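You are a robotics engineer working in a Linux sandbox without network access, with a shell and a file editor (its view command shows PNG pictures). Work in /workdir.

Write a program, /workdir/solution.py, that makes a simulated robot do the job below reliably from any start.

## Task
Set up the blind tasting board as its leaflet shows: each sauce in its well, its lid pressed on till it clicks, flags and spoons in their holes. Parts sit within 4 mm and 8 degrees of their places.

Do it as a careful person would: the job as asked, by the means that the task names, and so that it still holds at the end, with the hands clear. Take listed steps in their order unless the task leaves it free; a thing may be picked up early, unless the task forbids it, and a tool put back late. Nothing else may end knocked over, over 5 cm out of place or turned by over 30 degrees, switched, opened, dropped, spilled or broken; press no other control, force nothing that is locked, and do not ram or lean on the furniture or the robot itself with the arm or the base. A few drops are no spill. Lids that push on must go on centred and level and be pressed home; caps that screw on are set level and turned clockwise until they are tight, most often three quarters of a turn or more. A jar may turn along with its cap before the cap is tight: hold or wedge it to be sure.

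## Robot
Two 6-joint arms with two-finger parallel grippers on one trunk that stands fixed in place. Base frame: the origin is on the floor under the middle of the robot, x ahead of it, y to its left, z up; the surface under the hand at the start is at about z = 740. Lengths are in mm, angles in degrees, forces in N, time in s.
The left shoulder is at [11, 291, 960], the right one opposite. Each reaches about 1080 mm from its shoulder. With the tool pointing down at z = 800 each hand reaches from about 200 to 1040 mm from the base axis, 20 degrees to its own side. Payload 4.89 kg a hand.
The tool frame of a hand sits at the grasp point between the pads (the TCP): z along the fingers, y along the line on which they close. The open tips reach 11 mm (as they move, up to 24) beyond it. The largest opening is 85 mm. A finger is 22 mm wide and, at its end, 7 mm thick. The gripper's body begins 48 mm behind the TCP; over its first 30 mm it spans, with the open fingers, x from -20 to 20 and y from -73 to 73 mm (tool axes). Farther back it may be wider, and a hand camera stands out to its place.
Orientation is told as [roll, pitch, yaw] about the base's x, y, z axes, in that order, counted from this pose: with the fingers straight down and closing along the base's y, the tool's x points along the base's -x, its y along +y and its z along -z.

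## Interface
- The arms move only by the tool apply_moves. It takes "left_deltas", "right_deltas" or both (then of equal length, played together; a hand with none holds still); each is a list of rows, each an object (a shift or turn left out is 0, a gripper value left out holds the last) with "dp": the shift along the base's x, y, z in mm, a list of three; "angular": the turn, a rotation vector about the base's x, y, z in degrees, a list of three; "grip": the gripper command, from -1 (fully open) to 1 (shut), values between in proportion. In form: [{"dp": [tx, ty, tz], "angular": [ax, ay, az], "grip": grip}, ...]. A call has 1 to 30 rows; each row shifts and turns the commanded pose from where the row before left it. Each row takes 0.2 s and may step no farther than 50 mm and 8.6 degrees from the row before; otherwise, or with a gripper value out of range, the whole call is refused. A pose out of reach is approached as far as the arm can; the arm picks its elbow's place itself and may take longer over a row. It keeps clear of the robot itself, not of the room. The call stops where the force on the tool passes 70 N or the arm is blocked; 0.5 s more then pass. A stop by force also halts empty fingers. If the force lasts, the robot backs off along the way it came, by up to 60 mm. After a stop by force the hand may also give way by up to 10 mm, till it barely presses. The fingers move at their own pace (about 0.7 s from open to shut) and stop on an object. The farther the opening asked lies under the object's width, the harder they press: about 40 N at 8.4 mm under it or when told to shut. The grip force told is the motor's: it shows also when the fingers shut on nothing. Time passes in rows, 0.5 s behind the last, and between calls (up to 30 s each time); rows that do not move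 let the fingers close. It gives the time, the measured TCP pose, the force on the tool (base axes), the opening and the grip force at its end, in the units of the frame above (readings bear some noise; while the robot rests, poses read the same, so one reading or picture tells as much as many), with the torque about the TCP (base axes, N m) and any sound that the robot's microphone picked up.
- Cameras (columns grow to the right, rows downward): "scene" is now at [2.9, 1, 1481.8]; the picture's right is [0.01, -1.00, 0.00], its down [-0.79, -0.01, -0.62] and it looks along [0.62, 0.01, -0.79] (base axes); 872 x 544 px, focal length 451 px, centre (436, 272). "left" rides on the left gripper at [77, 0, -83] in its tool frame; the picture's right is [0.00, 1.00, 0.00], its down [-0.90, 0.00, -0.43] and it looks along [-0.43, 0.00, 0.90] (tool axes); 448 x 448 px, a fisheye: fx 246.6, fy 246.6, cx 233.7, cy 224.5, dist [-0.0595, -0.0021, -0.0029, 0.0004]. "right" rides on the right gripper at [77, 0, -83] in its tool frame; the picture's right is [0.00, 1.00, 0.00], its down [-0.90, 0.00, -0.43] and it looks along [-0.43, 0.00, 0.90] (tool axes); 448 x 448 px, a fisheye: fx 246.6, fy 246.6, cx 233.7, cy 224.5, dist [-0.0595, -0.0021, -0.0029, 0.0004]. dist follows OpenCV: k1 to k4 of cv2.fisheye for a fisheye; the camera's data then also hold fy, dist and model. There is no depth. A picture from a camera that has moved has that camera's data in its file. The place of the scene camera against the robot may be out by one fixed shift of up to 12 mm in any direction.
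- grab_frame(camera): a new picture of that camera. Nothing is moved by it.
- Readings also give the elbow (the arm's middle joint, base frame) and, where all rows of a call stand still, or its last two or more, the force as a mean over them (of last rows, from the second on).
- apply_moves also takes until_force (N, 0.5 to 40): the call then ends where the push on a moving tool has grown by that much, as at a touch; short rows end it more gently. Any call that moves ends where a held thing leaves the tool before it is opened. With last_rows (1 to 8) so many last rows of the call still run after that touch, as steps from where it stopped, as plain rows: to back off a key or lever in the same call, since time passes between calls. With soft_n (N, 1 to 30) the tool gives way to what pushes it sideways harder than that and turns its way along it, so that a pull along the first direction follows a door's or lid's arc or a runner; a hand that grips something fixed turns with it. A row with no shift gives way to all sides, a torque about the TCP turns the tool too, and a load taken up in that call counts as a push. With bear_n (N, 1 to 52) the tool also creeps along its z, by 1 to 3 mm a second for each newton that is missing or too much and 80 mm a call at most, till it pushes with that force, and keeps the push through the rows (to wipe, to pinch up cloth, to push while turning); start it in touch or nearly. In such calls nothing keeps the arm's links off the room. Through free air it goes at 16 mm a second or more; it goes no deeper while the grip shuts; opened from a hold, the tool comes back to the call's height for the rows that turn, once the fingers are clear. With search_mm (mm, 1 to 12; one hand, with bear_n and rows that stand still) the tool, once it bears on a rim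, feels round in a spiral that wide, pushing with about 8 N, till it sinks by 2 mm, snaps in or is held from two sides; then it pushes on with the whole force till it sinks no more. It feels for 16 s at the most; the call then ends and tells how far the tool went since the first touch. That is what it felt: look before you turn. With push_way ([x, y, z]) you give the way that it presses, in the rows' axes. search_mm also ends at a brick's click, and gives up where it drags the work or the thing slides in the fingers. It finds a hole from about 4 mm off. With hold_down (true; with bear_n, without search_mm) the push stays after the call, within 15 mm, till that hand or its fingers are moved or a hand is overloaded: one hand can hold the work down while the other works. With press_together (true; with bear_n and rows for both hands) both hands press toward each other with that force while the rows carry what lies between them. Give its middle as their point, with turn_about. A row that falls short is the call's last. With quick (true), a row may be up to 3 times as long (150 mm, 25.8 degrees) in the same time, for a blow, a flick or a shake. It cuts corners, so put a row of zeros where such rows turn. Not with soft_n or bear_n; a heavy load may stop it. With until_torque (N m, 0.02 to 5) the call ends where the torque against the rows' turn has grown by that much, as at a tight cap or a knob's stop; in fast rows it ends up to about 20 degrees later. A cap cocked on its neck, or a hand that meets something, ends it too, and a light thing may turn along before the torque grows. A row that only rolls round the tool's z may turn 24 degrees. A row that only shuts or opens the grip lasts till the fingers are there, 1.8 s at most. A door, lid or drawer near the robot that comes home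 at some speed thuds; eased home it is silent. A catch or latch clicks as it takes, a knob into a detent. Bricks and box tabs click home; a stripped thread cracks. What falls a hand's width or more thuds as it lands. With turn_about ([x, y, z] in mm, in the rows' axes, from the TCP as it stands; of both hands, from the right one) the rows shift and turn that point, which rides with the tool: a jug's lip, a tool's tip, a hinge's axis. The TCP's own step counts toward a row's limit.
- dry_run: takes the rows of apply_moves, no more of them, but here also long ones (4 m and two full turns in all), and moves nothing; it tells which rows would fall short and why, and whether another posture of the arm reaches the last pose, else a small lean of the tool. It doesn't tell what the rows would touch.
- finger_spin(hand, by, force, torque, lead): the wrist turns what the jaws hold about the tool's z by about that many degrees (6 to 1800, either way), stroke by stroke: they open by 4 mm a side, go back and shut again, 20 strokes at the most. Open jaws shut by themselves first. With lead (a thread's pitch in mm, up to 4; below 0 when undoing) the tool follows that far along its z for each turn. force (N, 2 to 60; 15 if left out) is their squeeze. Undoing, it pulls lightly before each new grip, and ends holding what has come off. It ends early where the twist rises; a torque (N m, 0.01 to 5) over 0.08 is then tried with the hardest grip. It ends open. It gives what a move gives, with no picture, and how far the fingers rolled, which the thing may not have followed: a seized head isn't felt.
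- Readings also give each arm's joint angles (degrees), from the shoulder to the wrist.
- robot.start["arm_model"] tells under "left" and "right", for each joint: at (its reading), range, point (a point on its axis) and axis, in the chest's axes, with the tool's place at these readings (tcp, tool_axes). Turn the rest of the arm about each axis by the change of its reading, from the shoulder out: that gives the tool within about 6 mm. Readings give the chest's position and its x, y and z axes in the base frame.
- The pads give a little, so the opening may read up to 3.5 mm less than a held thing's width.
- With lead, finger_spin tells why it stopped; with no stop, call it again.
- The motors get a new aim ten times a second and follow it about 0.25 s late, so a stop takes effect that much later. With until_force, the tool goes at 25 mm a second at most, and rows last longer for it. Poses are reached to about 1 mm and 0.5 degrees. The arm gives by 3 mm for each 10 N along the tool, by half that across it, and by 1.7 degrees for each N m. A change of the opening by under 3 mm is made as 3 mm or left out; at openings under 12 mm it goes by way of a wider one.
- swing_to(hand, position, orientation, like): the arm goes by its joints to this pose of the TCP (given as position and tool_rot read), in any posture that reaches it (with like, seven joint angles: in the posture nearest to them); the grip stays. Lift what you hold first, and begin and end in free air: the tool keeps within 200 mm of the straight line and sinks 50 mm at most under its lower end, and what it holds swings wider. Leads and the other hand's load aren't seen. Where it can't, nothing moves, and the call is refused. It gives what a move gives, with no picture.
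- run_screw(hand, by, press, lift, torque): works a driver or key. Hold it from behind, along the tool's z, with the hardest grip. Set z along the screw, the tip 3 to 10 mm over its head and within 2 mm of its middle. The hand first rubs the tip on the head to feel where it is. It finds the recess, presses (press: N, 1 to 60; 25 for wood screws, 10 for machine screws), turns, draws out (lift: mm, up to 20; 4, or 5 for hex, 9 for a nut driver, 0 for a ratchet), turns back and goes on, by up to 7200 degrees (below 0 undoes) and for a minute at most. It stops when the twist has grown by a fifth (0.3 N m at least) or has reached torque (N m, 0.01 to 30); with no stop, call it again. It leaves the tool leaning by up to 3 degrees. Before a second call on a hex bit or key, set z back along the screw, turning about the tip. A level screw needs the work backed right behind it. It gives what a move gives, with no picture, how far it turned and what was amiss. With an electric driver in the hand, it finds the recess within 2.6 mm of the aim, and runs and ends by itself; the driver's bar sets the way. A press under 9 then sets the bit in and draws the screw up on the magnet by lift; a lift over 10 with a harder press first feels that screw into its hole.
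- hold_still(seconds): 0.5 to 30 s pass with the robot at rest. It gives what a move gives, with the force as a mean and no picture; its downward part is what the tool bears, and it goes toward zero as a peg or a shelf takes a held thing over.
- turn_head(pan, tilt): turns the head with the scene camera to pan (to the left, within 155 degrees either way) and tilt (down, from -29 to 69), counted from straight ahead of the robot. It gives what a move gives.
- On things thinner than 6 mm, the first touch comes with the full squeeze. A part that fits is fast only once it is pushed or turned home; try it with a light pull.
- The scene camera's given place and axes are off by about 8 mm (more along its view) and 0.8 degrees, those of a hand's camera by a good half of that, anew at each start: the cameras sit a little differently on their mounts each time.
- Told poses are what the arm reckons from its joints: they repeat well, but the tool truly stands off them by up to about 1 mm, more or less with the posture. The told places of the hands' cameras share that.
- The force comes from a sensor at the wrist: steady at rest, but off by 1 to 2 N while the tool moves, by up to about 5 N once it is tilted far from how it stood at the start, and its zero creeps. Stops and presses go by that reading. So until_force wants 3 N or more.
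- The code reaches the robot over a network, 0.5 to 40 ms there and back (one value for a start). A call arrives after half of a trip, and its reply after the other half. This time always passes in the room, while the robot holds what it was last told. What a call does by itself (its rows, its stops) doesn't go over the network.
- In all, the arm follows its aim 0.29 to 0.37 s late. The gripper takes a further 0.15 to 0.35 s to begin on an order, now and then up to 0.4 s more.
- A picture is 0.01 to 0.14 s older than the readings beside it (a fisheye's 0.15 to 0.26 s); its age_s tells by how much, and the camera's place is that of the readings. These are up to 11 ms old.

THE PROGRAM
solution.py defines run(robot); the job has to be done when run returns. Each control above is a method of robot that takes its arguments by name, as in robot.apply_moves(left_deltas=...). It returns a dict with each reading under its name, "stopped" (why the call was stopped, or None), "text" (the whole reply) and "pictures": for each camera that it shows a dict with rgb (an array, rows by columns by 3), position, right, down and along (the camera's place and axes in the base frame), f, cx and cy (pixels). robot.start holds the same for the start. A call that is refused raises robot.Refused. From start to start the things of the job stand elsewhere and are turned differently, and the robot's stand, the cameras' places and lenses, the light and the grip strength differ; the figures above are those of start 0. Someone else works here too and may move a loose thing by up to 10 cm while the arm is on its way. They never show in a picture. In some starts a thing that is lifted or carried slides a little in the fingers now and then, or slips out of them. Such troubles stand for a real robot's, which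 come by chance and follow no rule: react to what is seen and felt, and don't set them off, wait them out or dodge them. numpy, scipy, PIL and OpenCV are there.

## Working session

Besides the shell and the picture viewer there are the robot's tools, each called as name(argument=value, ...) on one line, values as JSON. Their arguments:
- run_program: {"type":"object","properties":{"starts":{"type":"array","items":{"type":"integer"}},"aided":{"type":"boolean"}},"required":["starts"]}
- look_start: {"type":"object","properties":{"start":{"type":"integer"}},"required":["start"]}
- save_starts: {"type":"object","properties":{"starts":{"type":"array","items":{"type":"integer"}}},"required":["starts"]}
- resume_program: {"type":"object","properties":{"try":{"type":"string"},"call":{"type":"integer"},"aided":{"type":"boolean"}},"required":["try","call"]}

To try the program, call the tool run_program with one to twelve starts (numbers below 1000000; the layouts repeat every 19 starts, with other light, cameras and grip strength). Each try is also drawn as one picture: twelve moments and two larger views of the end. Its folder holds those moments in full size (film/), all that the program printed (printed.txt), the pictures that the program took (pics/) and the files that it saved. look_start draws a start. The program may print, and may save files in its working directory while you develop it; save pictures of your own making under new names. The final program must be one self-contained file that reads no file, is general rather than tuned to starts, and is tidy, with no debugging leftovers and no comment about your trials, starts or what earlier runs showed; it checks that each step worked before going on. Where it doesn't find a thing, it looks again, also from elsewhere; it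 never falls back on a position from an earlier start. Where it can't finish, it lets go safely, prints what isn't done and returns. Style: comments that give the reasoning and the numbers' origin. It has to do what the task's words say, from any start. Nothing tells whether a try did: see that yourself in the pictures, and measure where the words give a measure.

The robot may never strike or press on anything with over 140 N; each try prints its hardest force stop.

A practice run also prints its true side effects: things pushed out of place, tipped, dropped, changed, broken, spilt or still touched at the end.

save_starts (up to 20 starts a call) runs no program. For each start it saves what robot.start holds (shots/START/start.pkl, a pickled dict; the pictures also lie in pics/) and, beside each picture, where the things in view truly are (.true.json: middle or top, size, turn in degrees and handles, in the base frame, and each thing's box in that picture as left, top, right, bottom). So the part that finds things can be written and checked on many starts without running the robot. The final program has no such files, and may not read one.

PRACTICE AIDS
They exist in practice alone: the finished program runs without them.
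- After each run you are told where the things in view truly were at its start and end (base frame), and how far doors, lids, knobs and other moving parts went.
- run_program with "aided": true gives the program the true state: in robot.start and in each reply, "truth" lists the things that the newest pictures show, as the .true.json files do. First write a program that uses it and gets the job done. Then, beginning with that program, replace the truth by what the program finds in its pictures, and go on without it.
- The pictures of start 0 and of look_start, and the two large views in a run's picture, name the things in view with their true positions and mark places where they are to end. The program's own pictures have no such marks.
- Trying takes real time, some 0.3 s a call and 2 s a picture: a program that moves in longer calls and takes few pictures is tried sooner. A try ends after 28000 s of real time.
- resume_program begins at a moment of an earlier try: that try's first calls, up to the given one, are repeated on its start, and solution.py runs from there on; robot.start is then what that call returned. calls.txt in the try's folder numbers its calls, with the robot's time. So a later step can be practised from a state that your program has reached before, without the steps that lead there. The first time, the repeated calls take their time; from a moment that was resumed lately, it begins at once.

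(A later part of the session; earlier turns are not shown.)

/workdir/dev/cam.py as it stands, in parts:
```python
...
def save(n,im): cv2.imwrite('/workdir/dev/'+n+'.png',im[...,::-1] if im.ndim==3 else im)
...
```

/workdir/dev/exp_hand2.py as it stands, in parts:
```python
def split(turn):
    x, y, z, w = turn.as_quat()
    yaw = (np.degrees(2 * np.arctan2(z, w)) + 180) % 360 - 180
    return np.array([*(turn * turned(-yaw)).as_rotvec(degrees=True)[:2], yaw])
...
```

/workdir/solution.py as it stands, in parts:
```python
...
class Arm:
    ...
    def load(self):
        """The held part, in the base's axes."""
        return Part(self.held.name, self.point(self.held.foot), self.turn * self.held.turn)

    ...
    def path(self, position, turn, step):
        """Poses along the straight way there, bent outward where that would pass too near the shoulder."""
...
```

```bash
cd /workdir/runs; md5sum /workdir/solution.py 029*/solution.py 030*/solution.py | awk '{print $1}' | sort | uniq -c
python - <<'EOF'
import glob,os,json
from PIL import Image,ImageDraw
runs=sorted(glob.glob('029*')+glob.glob('030*'))
M=Image.new('RGB',(448*4,448*3))
for k,d in enumerate(runs):
    calls=[l.split() for l in open(d+'/calls.txt')]
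    P=sorted(glob.glob(d+'/pics/*.json'),key=lambda f:int(os.path.basename(f).split('_')[0]))
    seq=''
    for f in P:
        j=json.load(open(f)); s=os.path.basename(f).split('_')[1][0]
        seq+=(s.upper() if j['position'][2]>1075 else s) if s!='s' else ''
    print(d[4:],'printed',repr(open(d+'/printed.txt').read()),'dry',sum(c[3]=='dry_run' for c in calls),seq)
    im=Image.open(P[-1][:-5]+'.png').convert('RGB'); ImageDraw.Draw(im).text((4,4),d[4:],fill='yellow'); M.paste(im,(448*(k%4),448*(k//4)))
M.save('/workdir/dev/m1.png')
EOF
```

```text
     13 c01999534f6acd55c3ceb148fbc7c0c2
start2001 printed '' dry 15 LRRrrrrLllllLLLLRRRrrrrrRRRrrrrrRRRrrrrrRRRrrrrrRRRrrrrrRRRrrrrrRRRrrrrrLLLlllllLLLlllllLLLlllllLLLlllllLLLllllllLLLlllLLLlllLLLlllLLLllLLLRRRLLLRRRrRRRLLLlllLLLlllLLLlllLLLlllLLLLLL
start2002 printed '' dry 20 LRRrrrrLllllLLLLRRRrrrrrRRRrrrrrRRRrrRRRLLLrrrrrRRRrrrrrrrrRRRrrrrrRRRrrrrrLLLlllllLLLlllllLLLlllllLLLlllllLLLlllllLLLllllllLLLlllLLLlllLLLlllLLLlllLLLlllLLLlllllLLLllLLLRRRRRRLLLlLLLlllllLLLLLLLLL
start2003 printed '' dry 12 LRRrrrrLllllLLLLRRRrrrrrRRRrrrrrRRRrrrrrRRRrrrrrRRRrrrrrRRRrrrrrLLLlllllLLLlllllLLLlllllLLLlllLLLlllllLLLlllllLLLllllllLLLlllLLLlllLLLlllLLLlllLLLlllLLLlllLLLllllllLLLlllLLL
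start2004 printed '' dry 12 LRRrrrrLllllLLLLRRRrrrrrRRRrrrrrRRRrrrrrRRRrrrrrRRRrrrrrRRRrrrrrLLLlllllLLLlllllLLLlllllLLLlllllLLLlllllLLLllllllLLLlllLLLlllLLLlllllLLLlllLLLlllLLLlllLLLlllllLLLlllLLLLLL
start2005 printed '' dry 14 LRRrrrrLllllLLLLRRRrrrrrRRRrrrrrRRRrrrRRRLLLlllllRRRrrrrrRRRrrrrrRRRrrrrrRRRrrrrrLLLlllllLLLlllllLLLlllllLLLlllllLLLllLLLRRRllllllRRRrrrRRRLLLlllLLLRRRrrrRRRLLLlllLLLRRRrrrRRRLLLlllllLLLRRRrrrRRRrrrRRR
start2006 printed '' dry 14 LRRrrrrLllllLLLLRRRLLLlllllRRRrrrRRRLLLrrrrrRRRrrrrrRRRrrrrrRRRrrrrrRRRrrRRRLLLrrrrrLLLlllllLLLlllllLLLlllllLLLlllllLLLlllllLLLllllllLLLlllLLLlllLLLlllLLLlllLLLlllLLLlllllLLLlllllLLLlllllLLL
start2007 printed '' dry 12 LRRrrrrLllllLLLLRRRrrrrrRRRrrrrrRRRrrrrrRRRrrrrrLLLlllllRRRrrrrrLLLlllllLLLlllllLLLlllllLLLlllllLLLlllllLLLllllllLLLlllLLLlllLLLlllLLLlllLLLlllLLLlllllLLLlllLLLlllLLL
start2008 printed '' dry 12 LRRrrrrLllllLLLLRRRrrrrrRRRrrrrrRRRrrrrrRRRrrrrrRRRrrrrrRRRrrrrrLLLlllllLLLlllllLLLlllllLLLlllllLLLlllllLLLllllllLLLlllLLLlllLLLlllLLLlllLLLlllLLLlllLLLlllllLLLlllllLLL
start2009 printed '' dry 13 LRRrrrrLllllLLLLRRRrrrrrRRRrrrrrRRRrrrrrRRRrrrrrRRRrrrrrRRRrrrrrLLLllLLLRRRrrrrrLLLlllllLLLlllllLLLlllllLLLlllllLLLllllllRRRrrrRRRrrrRRRrrrRRRrrrRRRrrrRRRrrrRRRrrrRRRRRRrrrRRR
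start2010 printed '' dry 13 LRRrrrrLllllLLLLRRRrrrrrRRRrrrrrRRRrrrrrRRRrrrrrLLLlllllRRRrrrrrLLLlllllLLLllLLLRRRlllllLLLlllllLLLlllLLLlllllLLLlllllLLLllllllLLLlllLLLlllLLLlllLLLlllLLLlllLLLlllLLLlllLLLlllLLL
start2011 printed '' dry 15 LRRrrrrLllllLLLLRRRLLLlllllLLLllllLLLRRRrrrrrRRRrrrrrRRRrrrrrRRRrrrrrRRRrrRRRLLLrrrrrLLLlllllLLLlllllLLLlllllLLLlllllLLLlllllLLLllllllLLLlllLLLlllLLLlllLLLlllLLLlllLLLlllLLLlllllLLLlllllLLL
start2012 printed '' dry 12 LRRrrrrLllllLLLLRRRrrrrrLLLLRLLLLRRRRrrrrrRRRrrrrrRRRrrrrrRRRrrrrrRRRrrrrrLLLlllllLLLlllllLLLlllllLLLlllllLLLlllllLLLllllllLLLlllLLLlllLLLlllLLLlllLLLlllLLLlllLLLlllllLLLlllLLL
```

View /workdir/dev/m1.png

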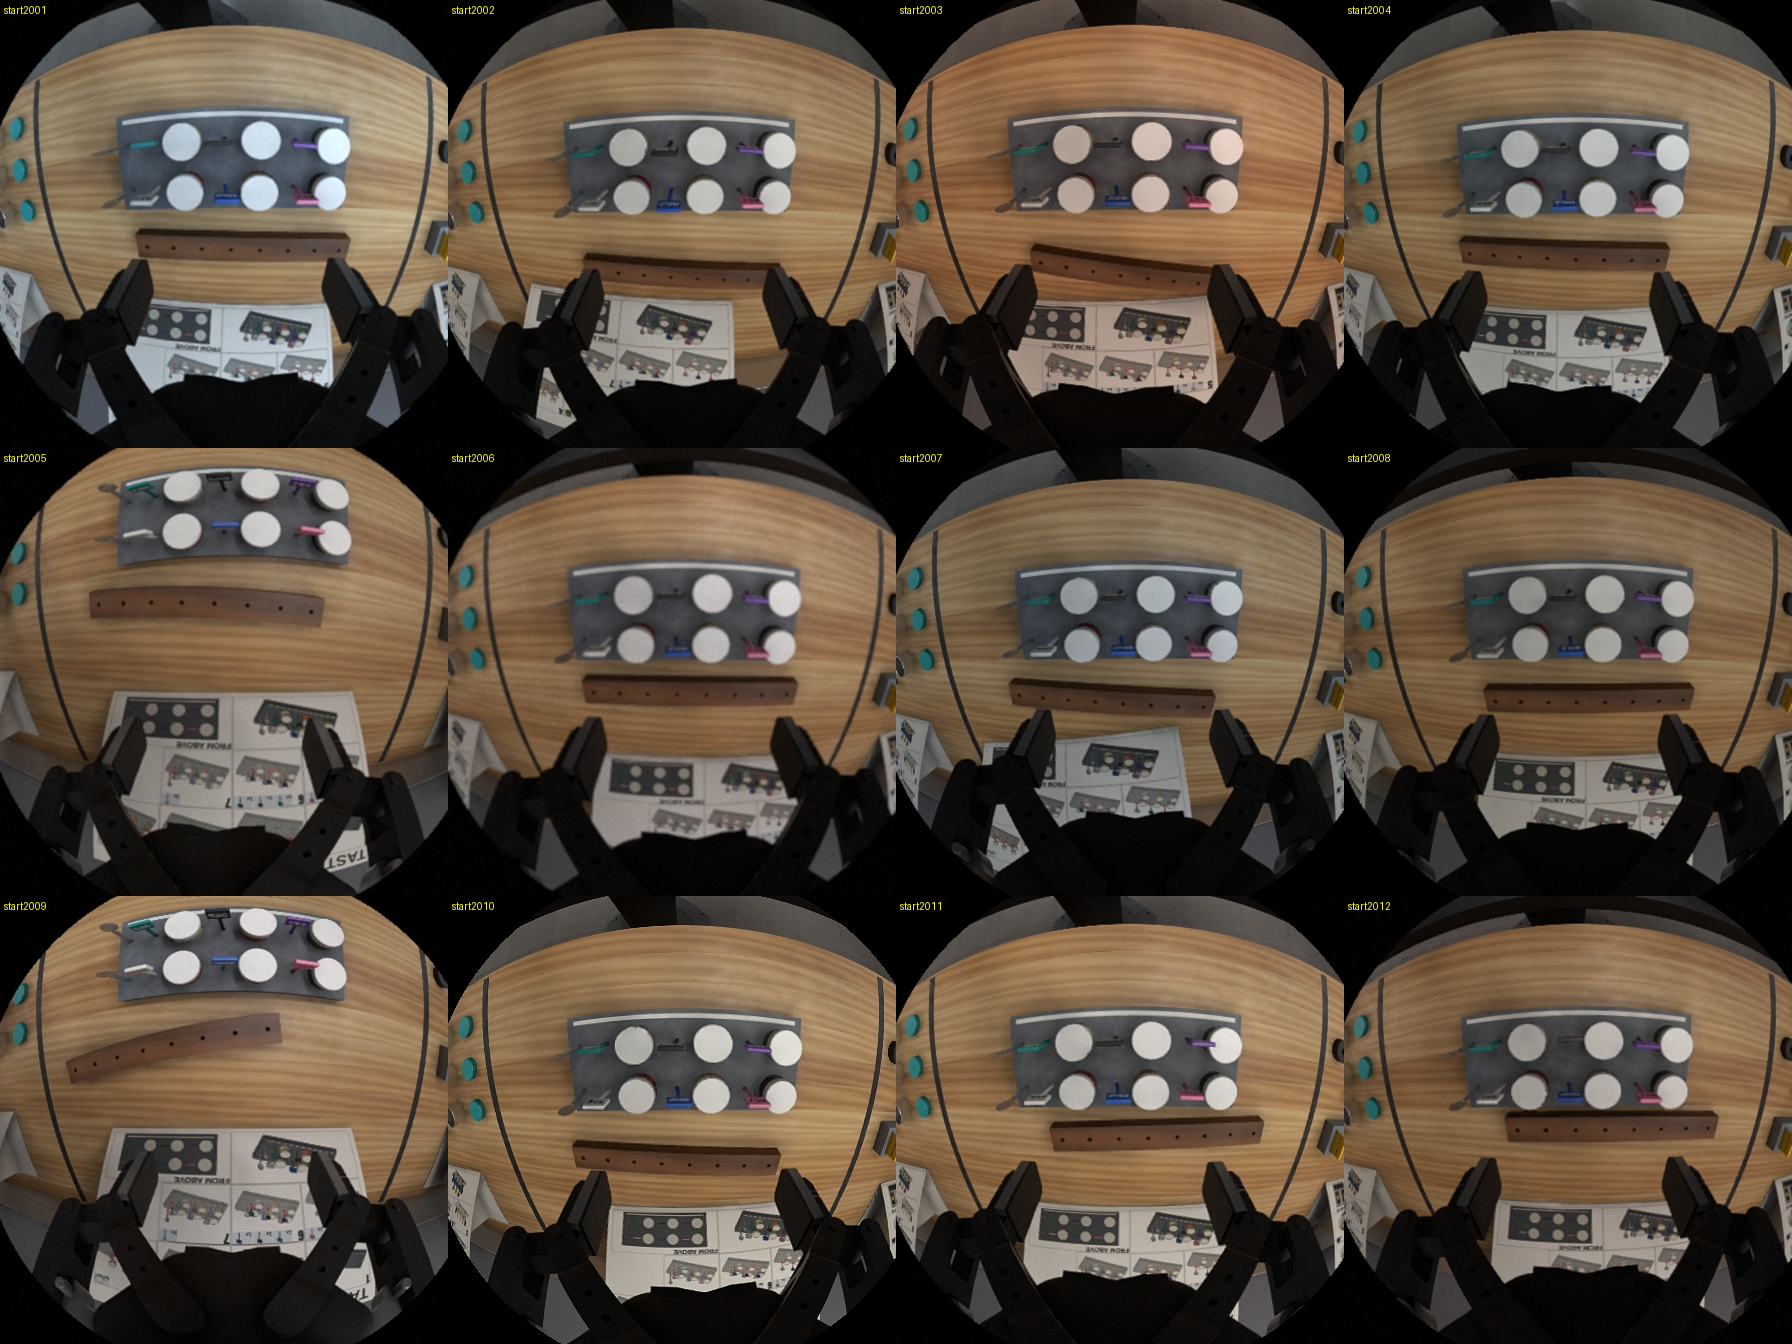

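```bash
cd /workdir/runs; python - <<'EOF'
import glob,os,json,re
from PIL import Image,ImageDraw
tiles=[]
for d in sorted(glob.glob('029*')+glob.glob('030*')):
    P=[f for f in sorted(glob.glob(d+'/pics/*.json'),key=lambda f:int(os.path.basename(f).split('_')[0])) if '_scene' not in f]
    seq=''.join((lambda s:s.upper() if json.load(open(f))['position'][2]>1075 else s)(os.path.basename(f).split('_')[1][0]) for f in P)
    for m in re.finditer(r'(?<=[a-z])(RRRLLL|LLLRRR)',seq):
        pre=re.search(r'[a-z]+$',seq[:m.start()])[0]
        stick=seq[:m.start()].count('lllll')+seq[:m.start()].count('rrrrr')>=12
        if len(pre)>=5 or (stick and len(pre)>=3): continue
        for f in (P[m.start()-1],P[m.start()+(5 if m[0][3]=='L' else 2)]):
            im=Image.open(f[:-5]+'.png').convert('RGB').crop((34,0,414,300)); ImageDraw.Draw(im).text((4,4),d[9:]+' '+os.path.basename(f)[:-5],fill='yellow'); tiles.append(im)
M=Image.new('RGB',(380*4,300*((len(tiles)+3)//4)))
for k,t in enumerate(tiles): M.paste(t,(380*(k%4),300*(k//4)))
M.save('/workdir/dev/m1.png'); print(len(tiles))
EOF
```

```text
24
```

View /workdir/dev/m1.png

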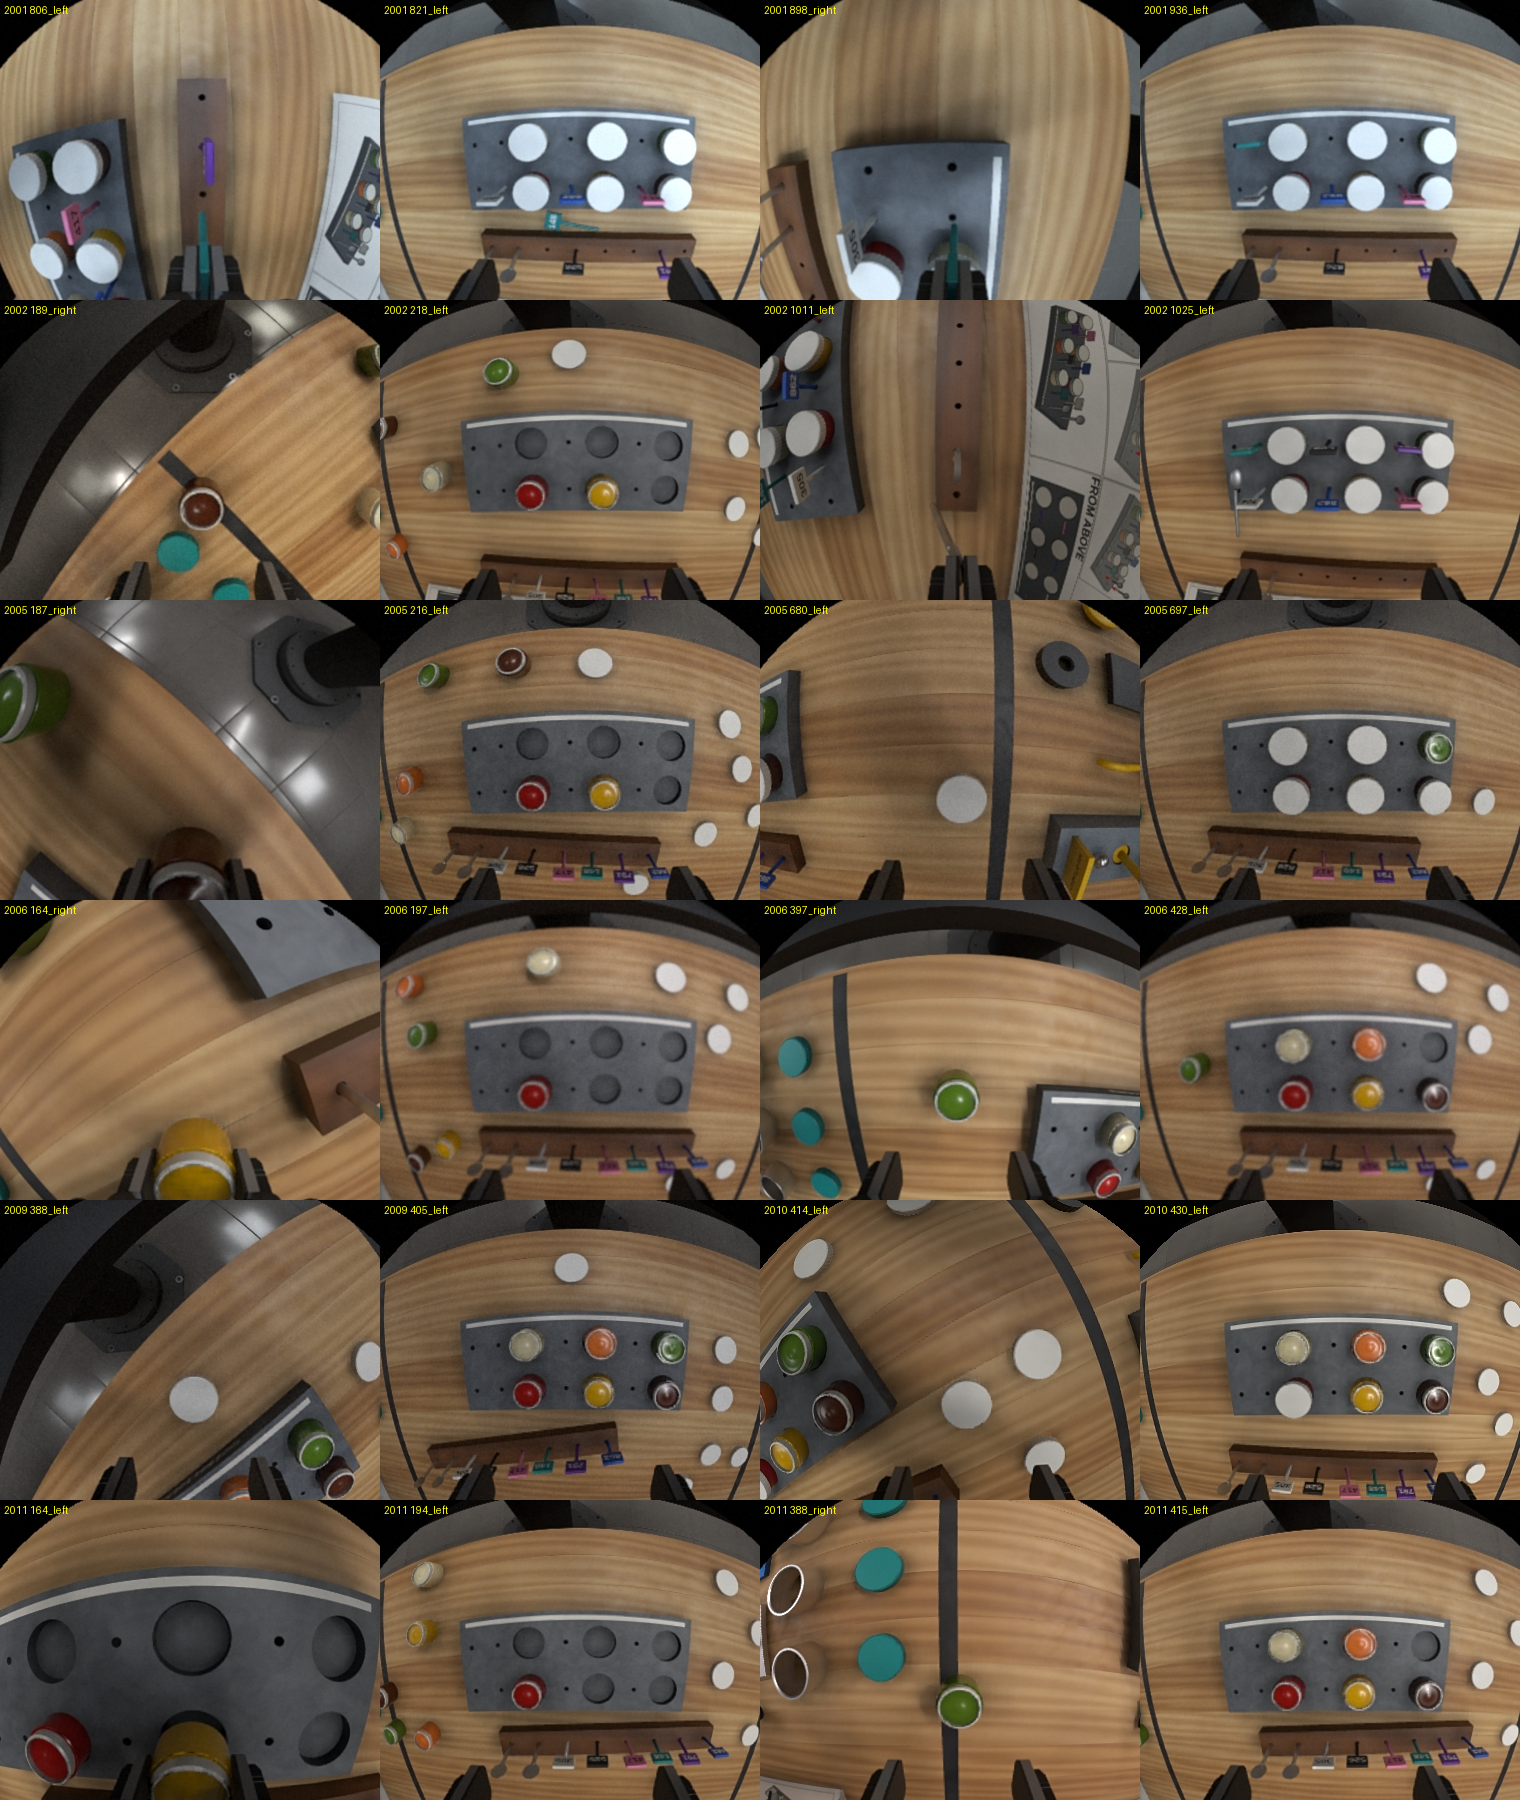

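```bash
cd /workdir && md5sum solution.py dev/final_v3.py && python -m py_compile solution.py && echo compiles && wc -l solution.py && grep -nE "open\(|pickle|truth|imwrite|\.save\(|np\.load|json" solution.py; grep -nE "^(import|from) " solution.py; grep -niE "start [0-9]|trial|debug|earlier run|todo" solution.py; echo checked
```

```text
c01999534f6acd55c3ceb148fbc7c0c2  solution.py
c01999534f6acd55c3ceb148fbc7c0c2  dev/final_v3.py
compiles
1856 solution.py
7:from collections import namedtuple
8:from functools import cache
10:import cv2
11:import numpy as np
12:from scipy import ndimage
13:from scipy.optimize import least_squares, linear_sum_assignment
14:from scipy.spatial import KDTree
15:from scipy.spatial.transform import Rotation
1349:        self.todo = []  # the goals: parts as they are to stand in the board's frame
1678:        self.todo.insert(0, stick)
1848:        job.todo = list(steps)
1849:    while job.todo:
1850:        goal = job.todo.pop(0)
checked
```

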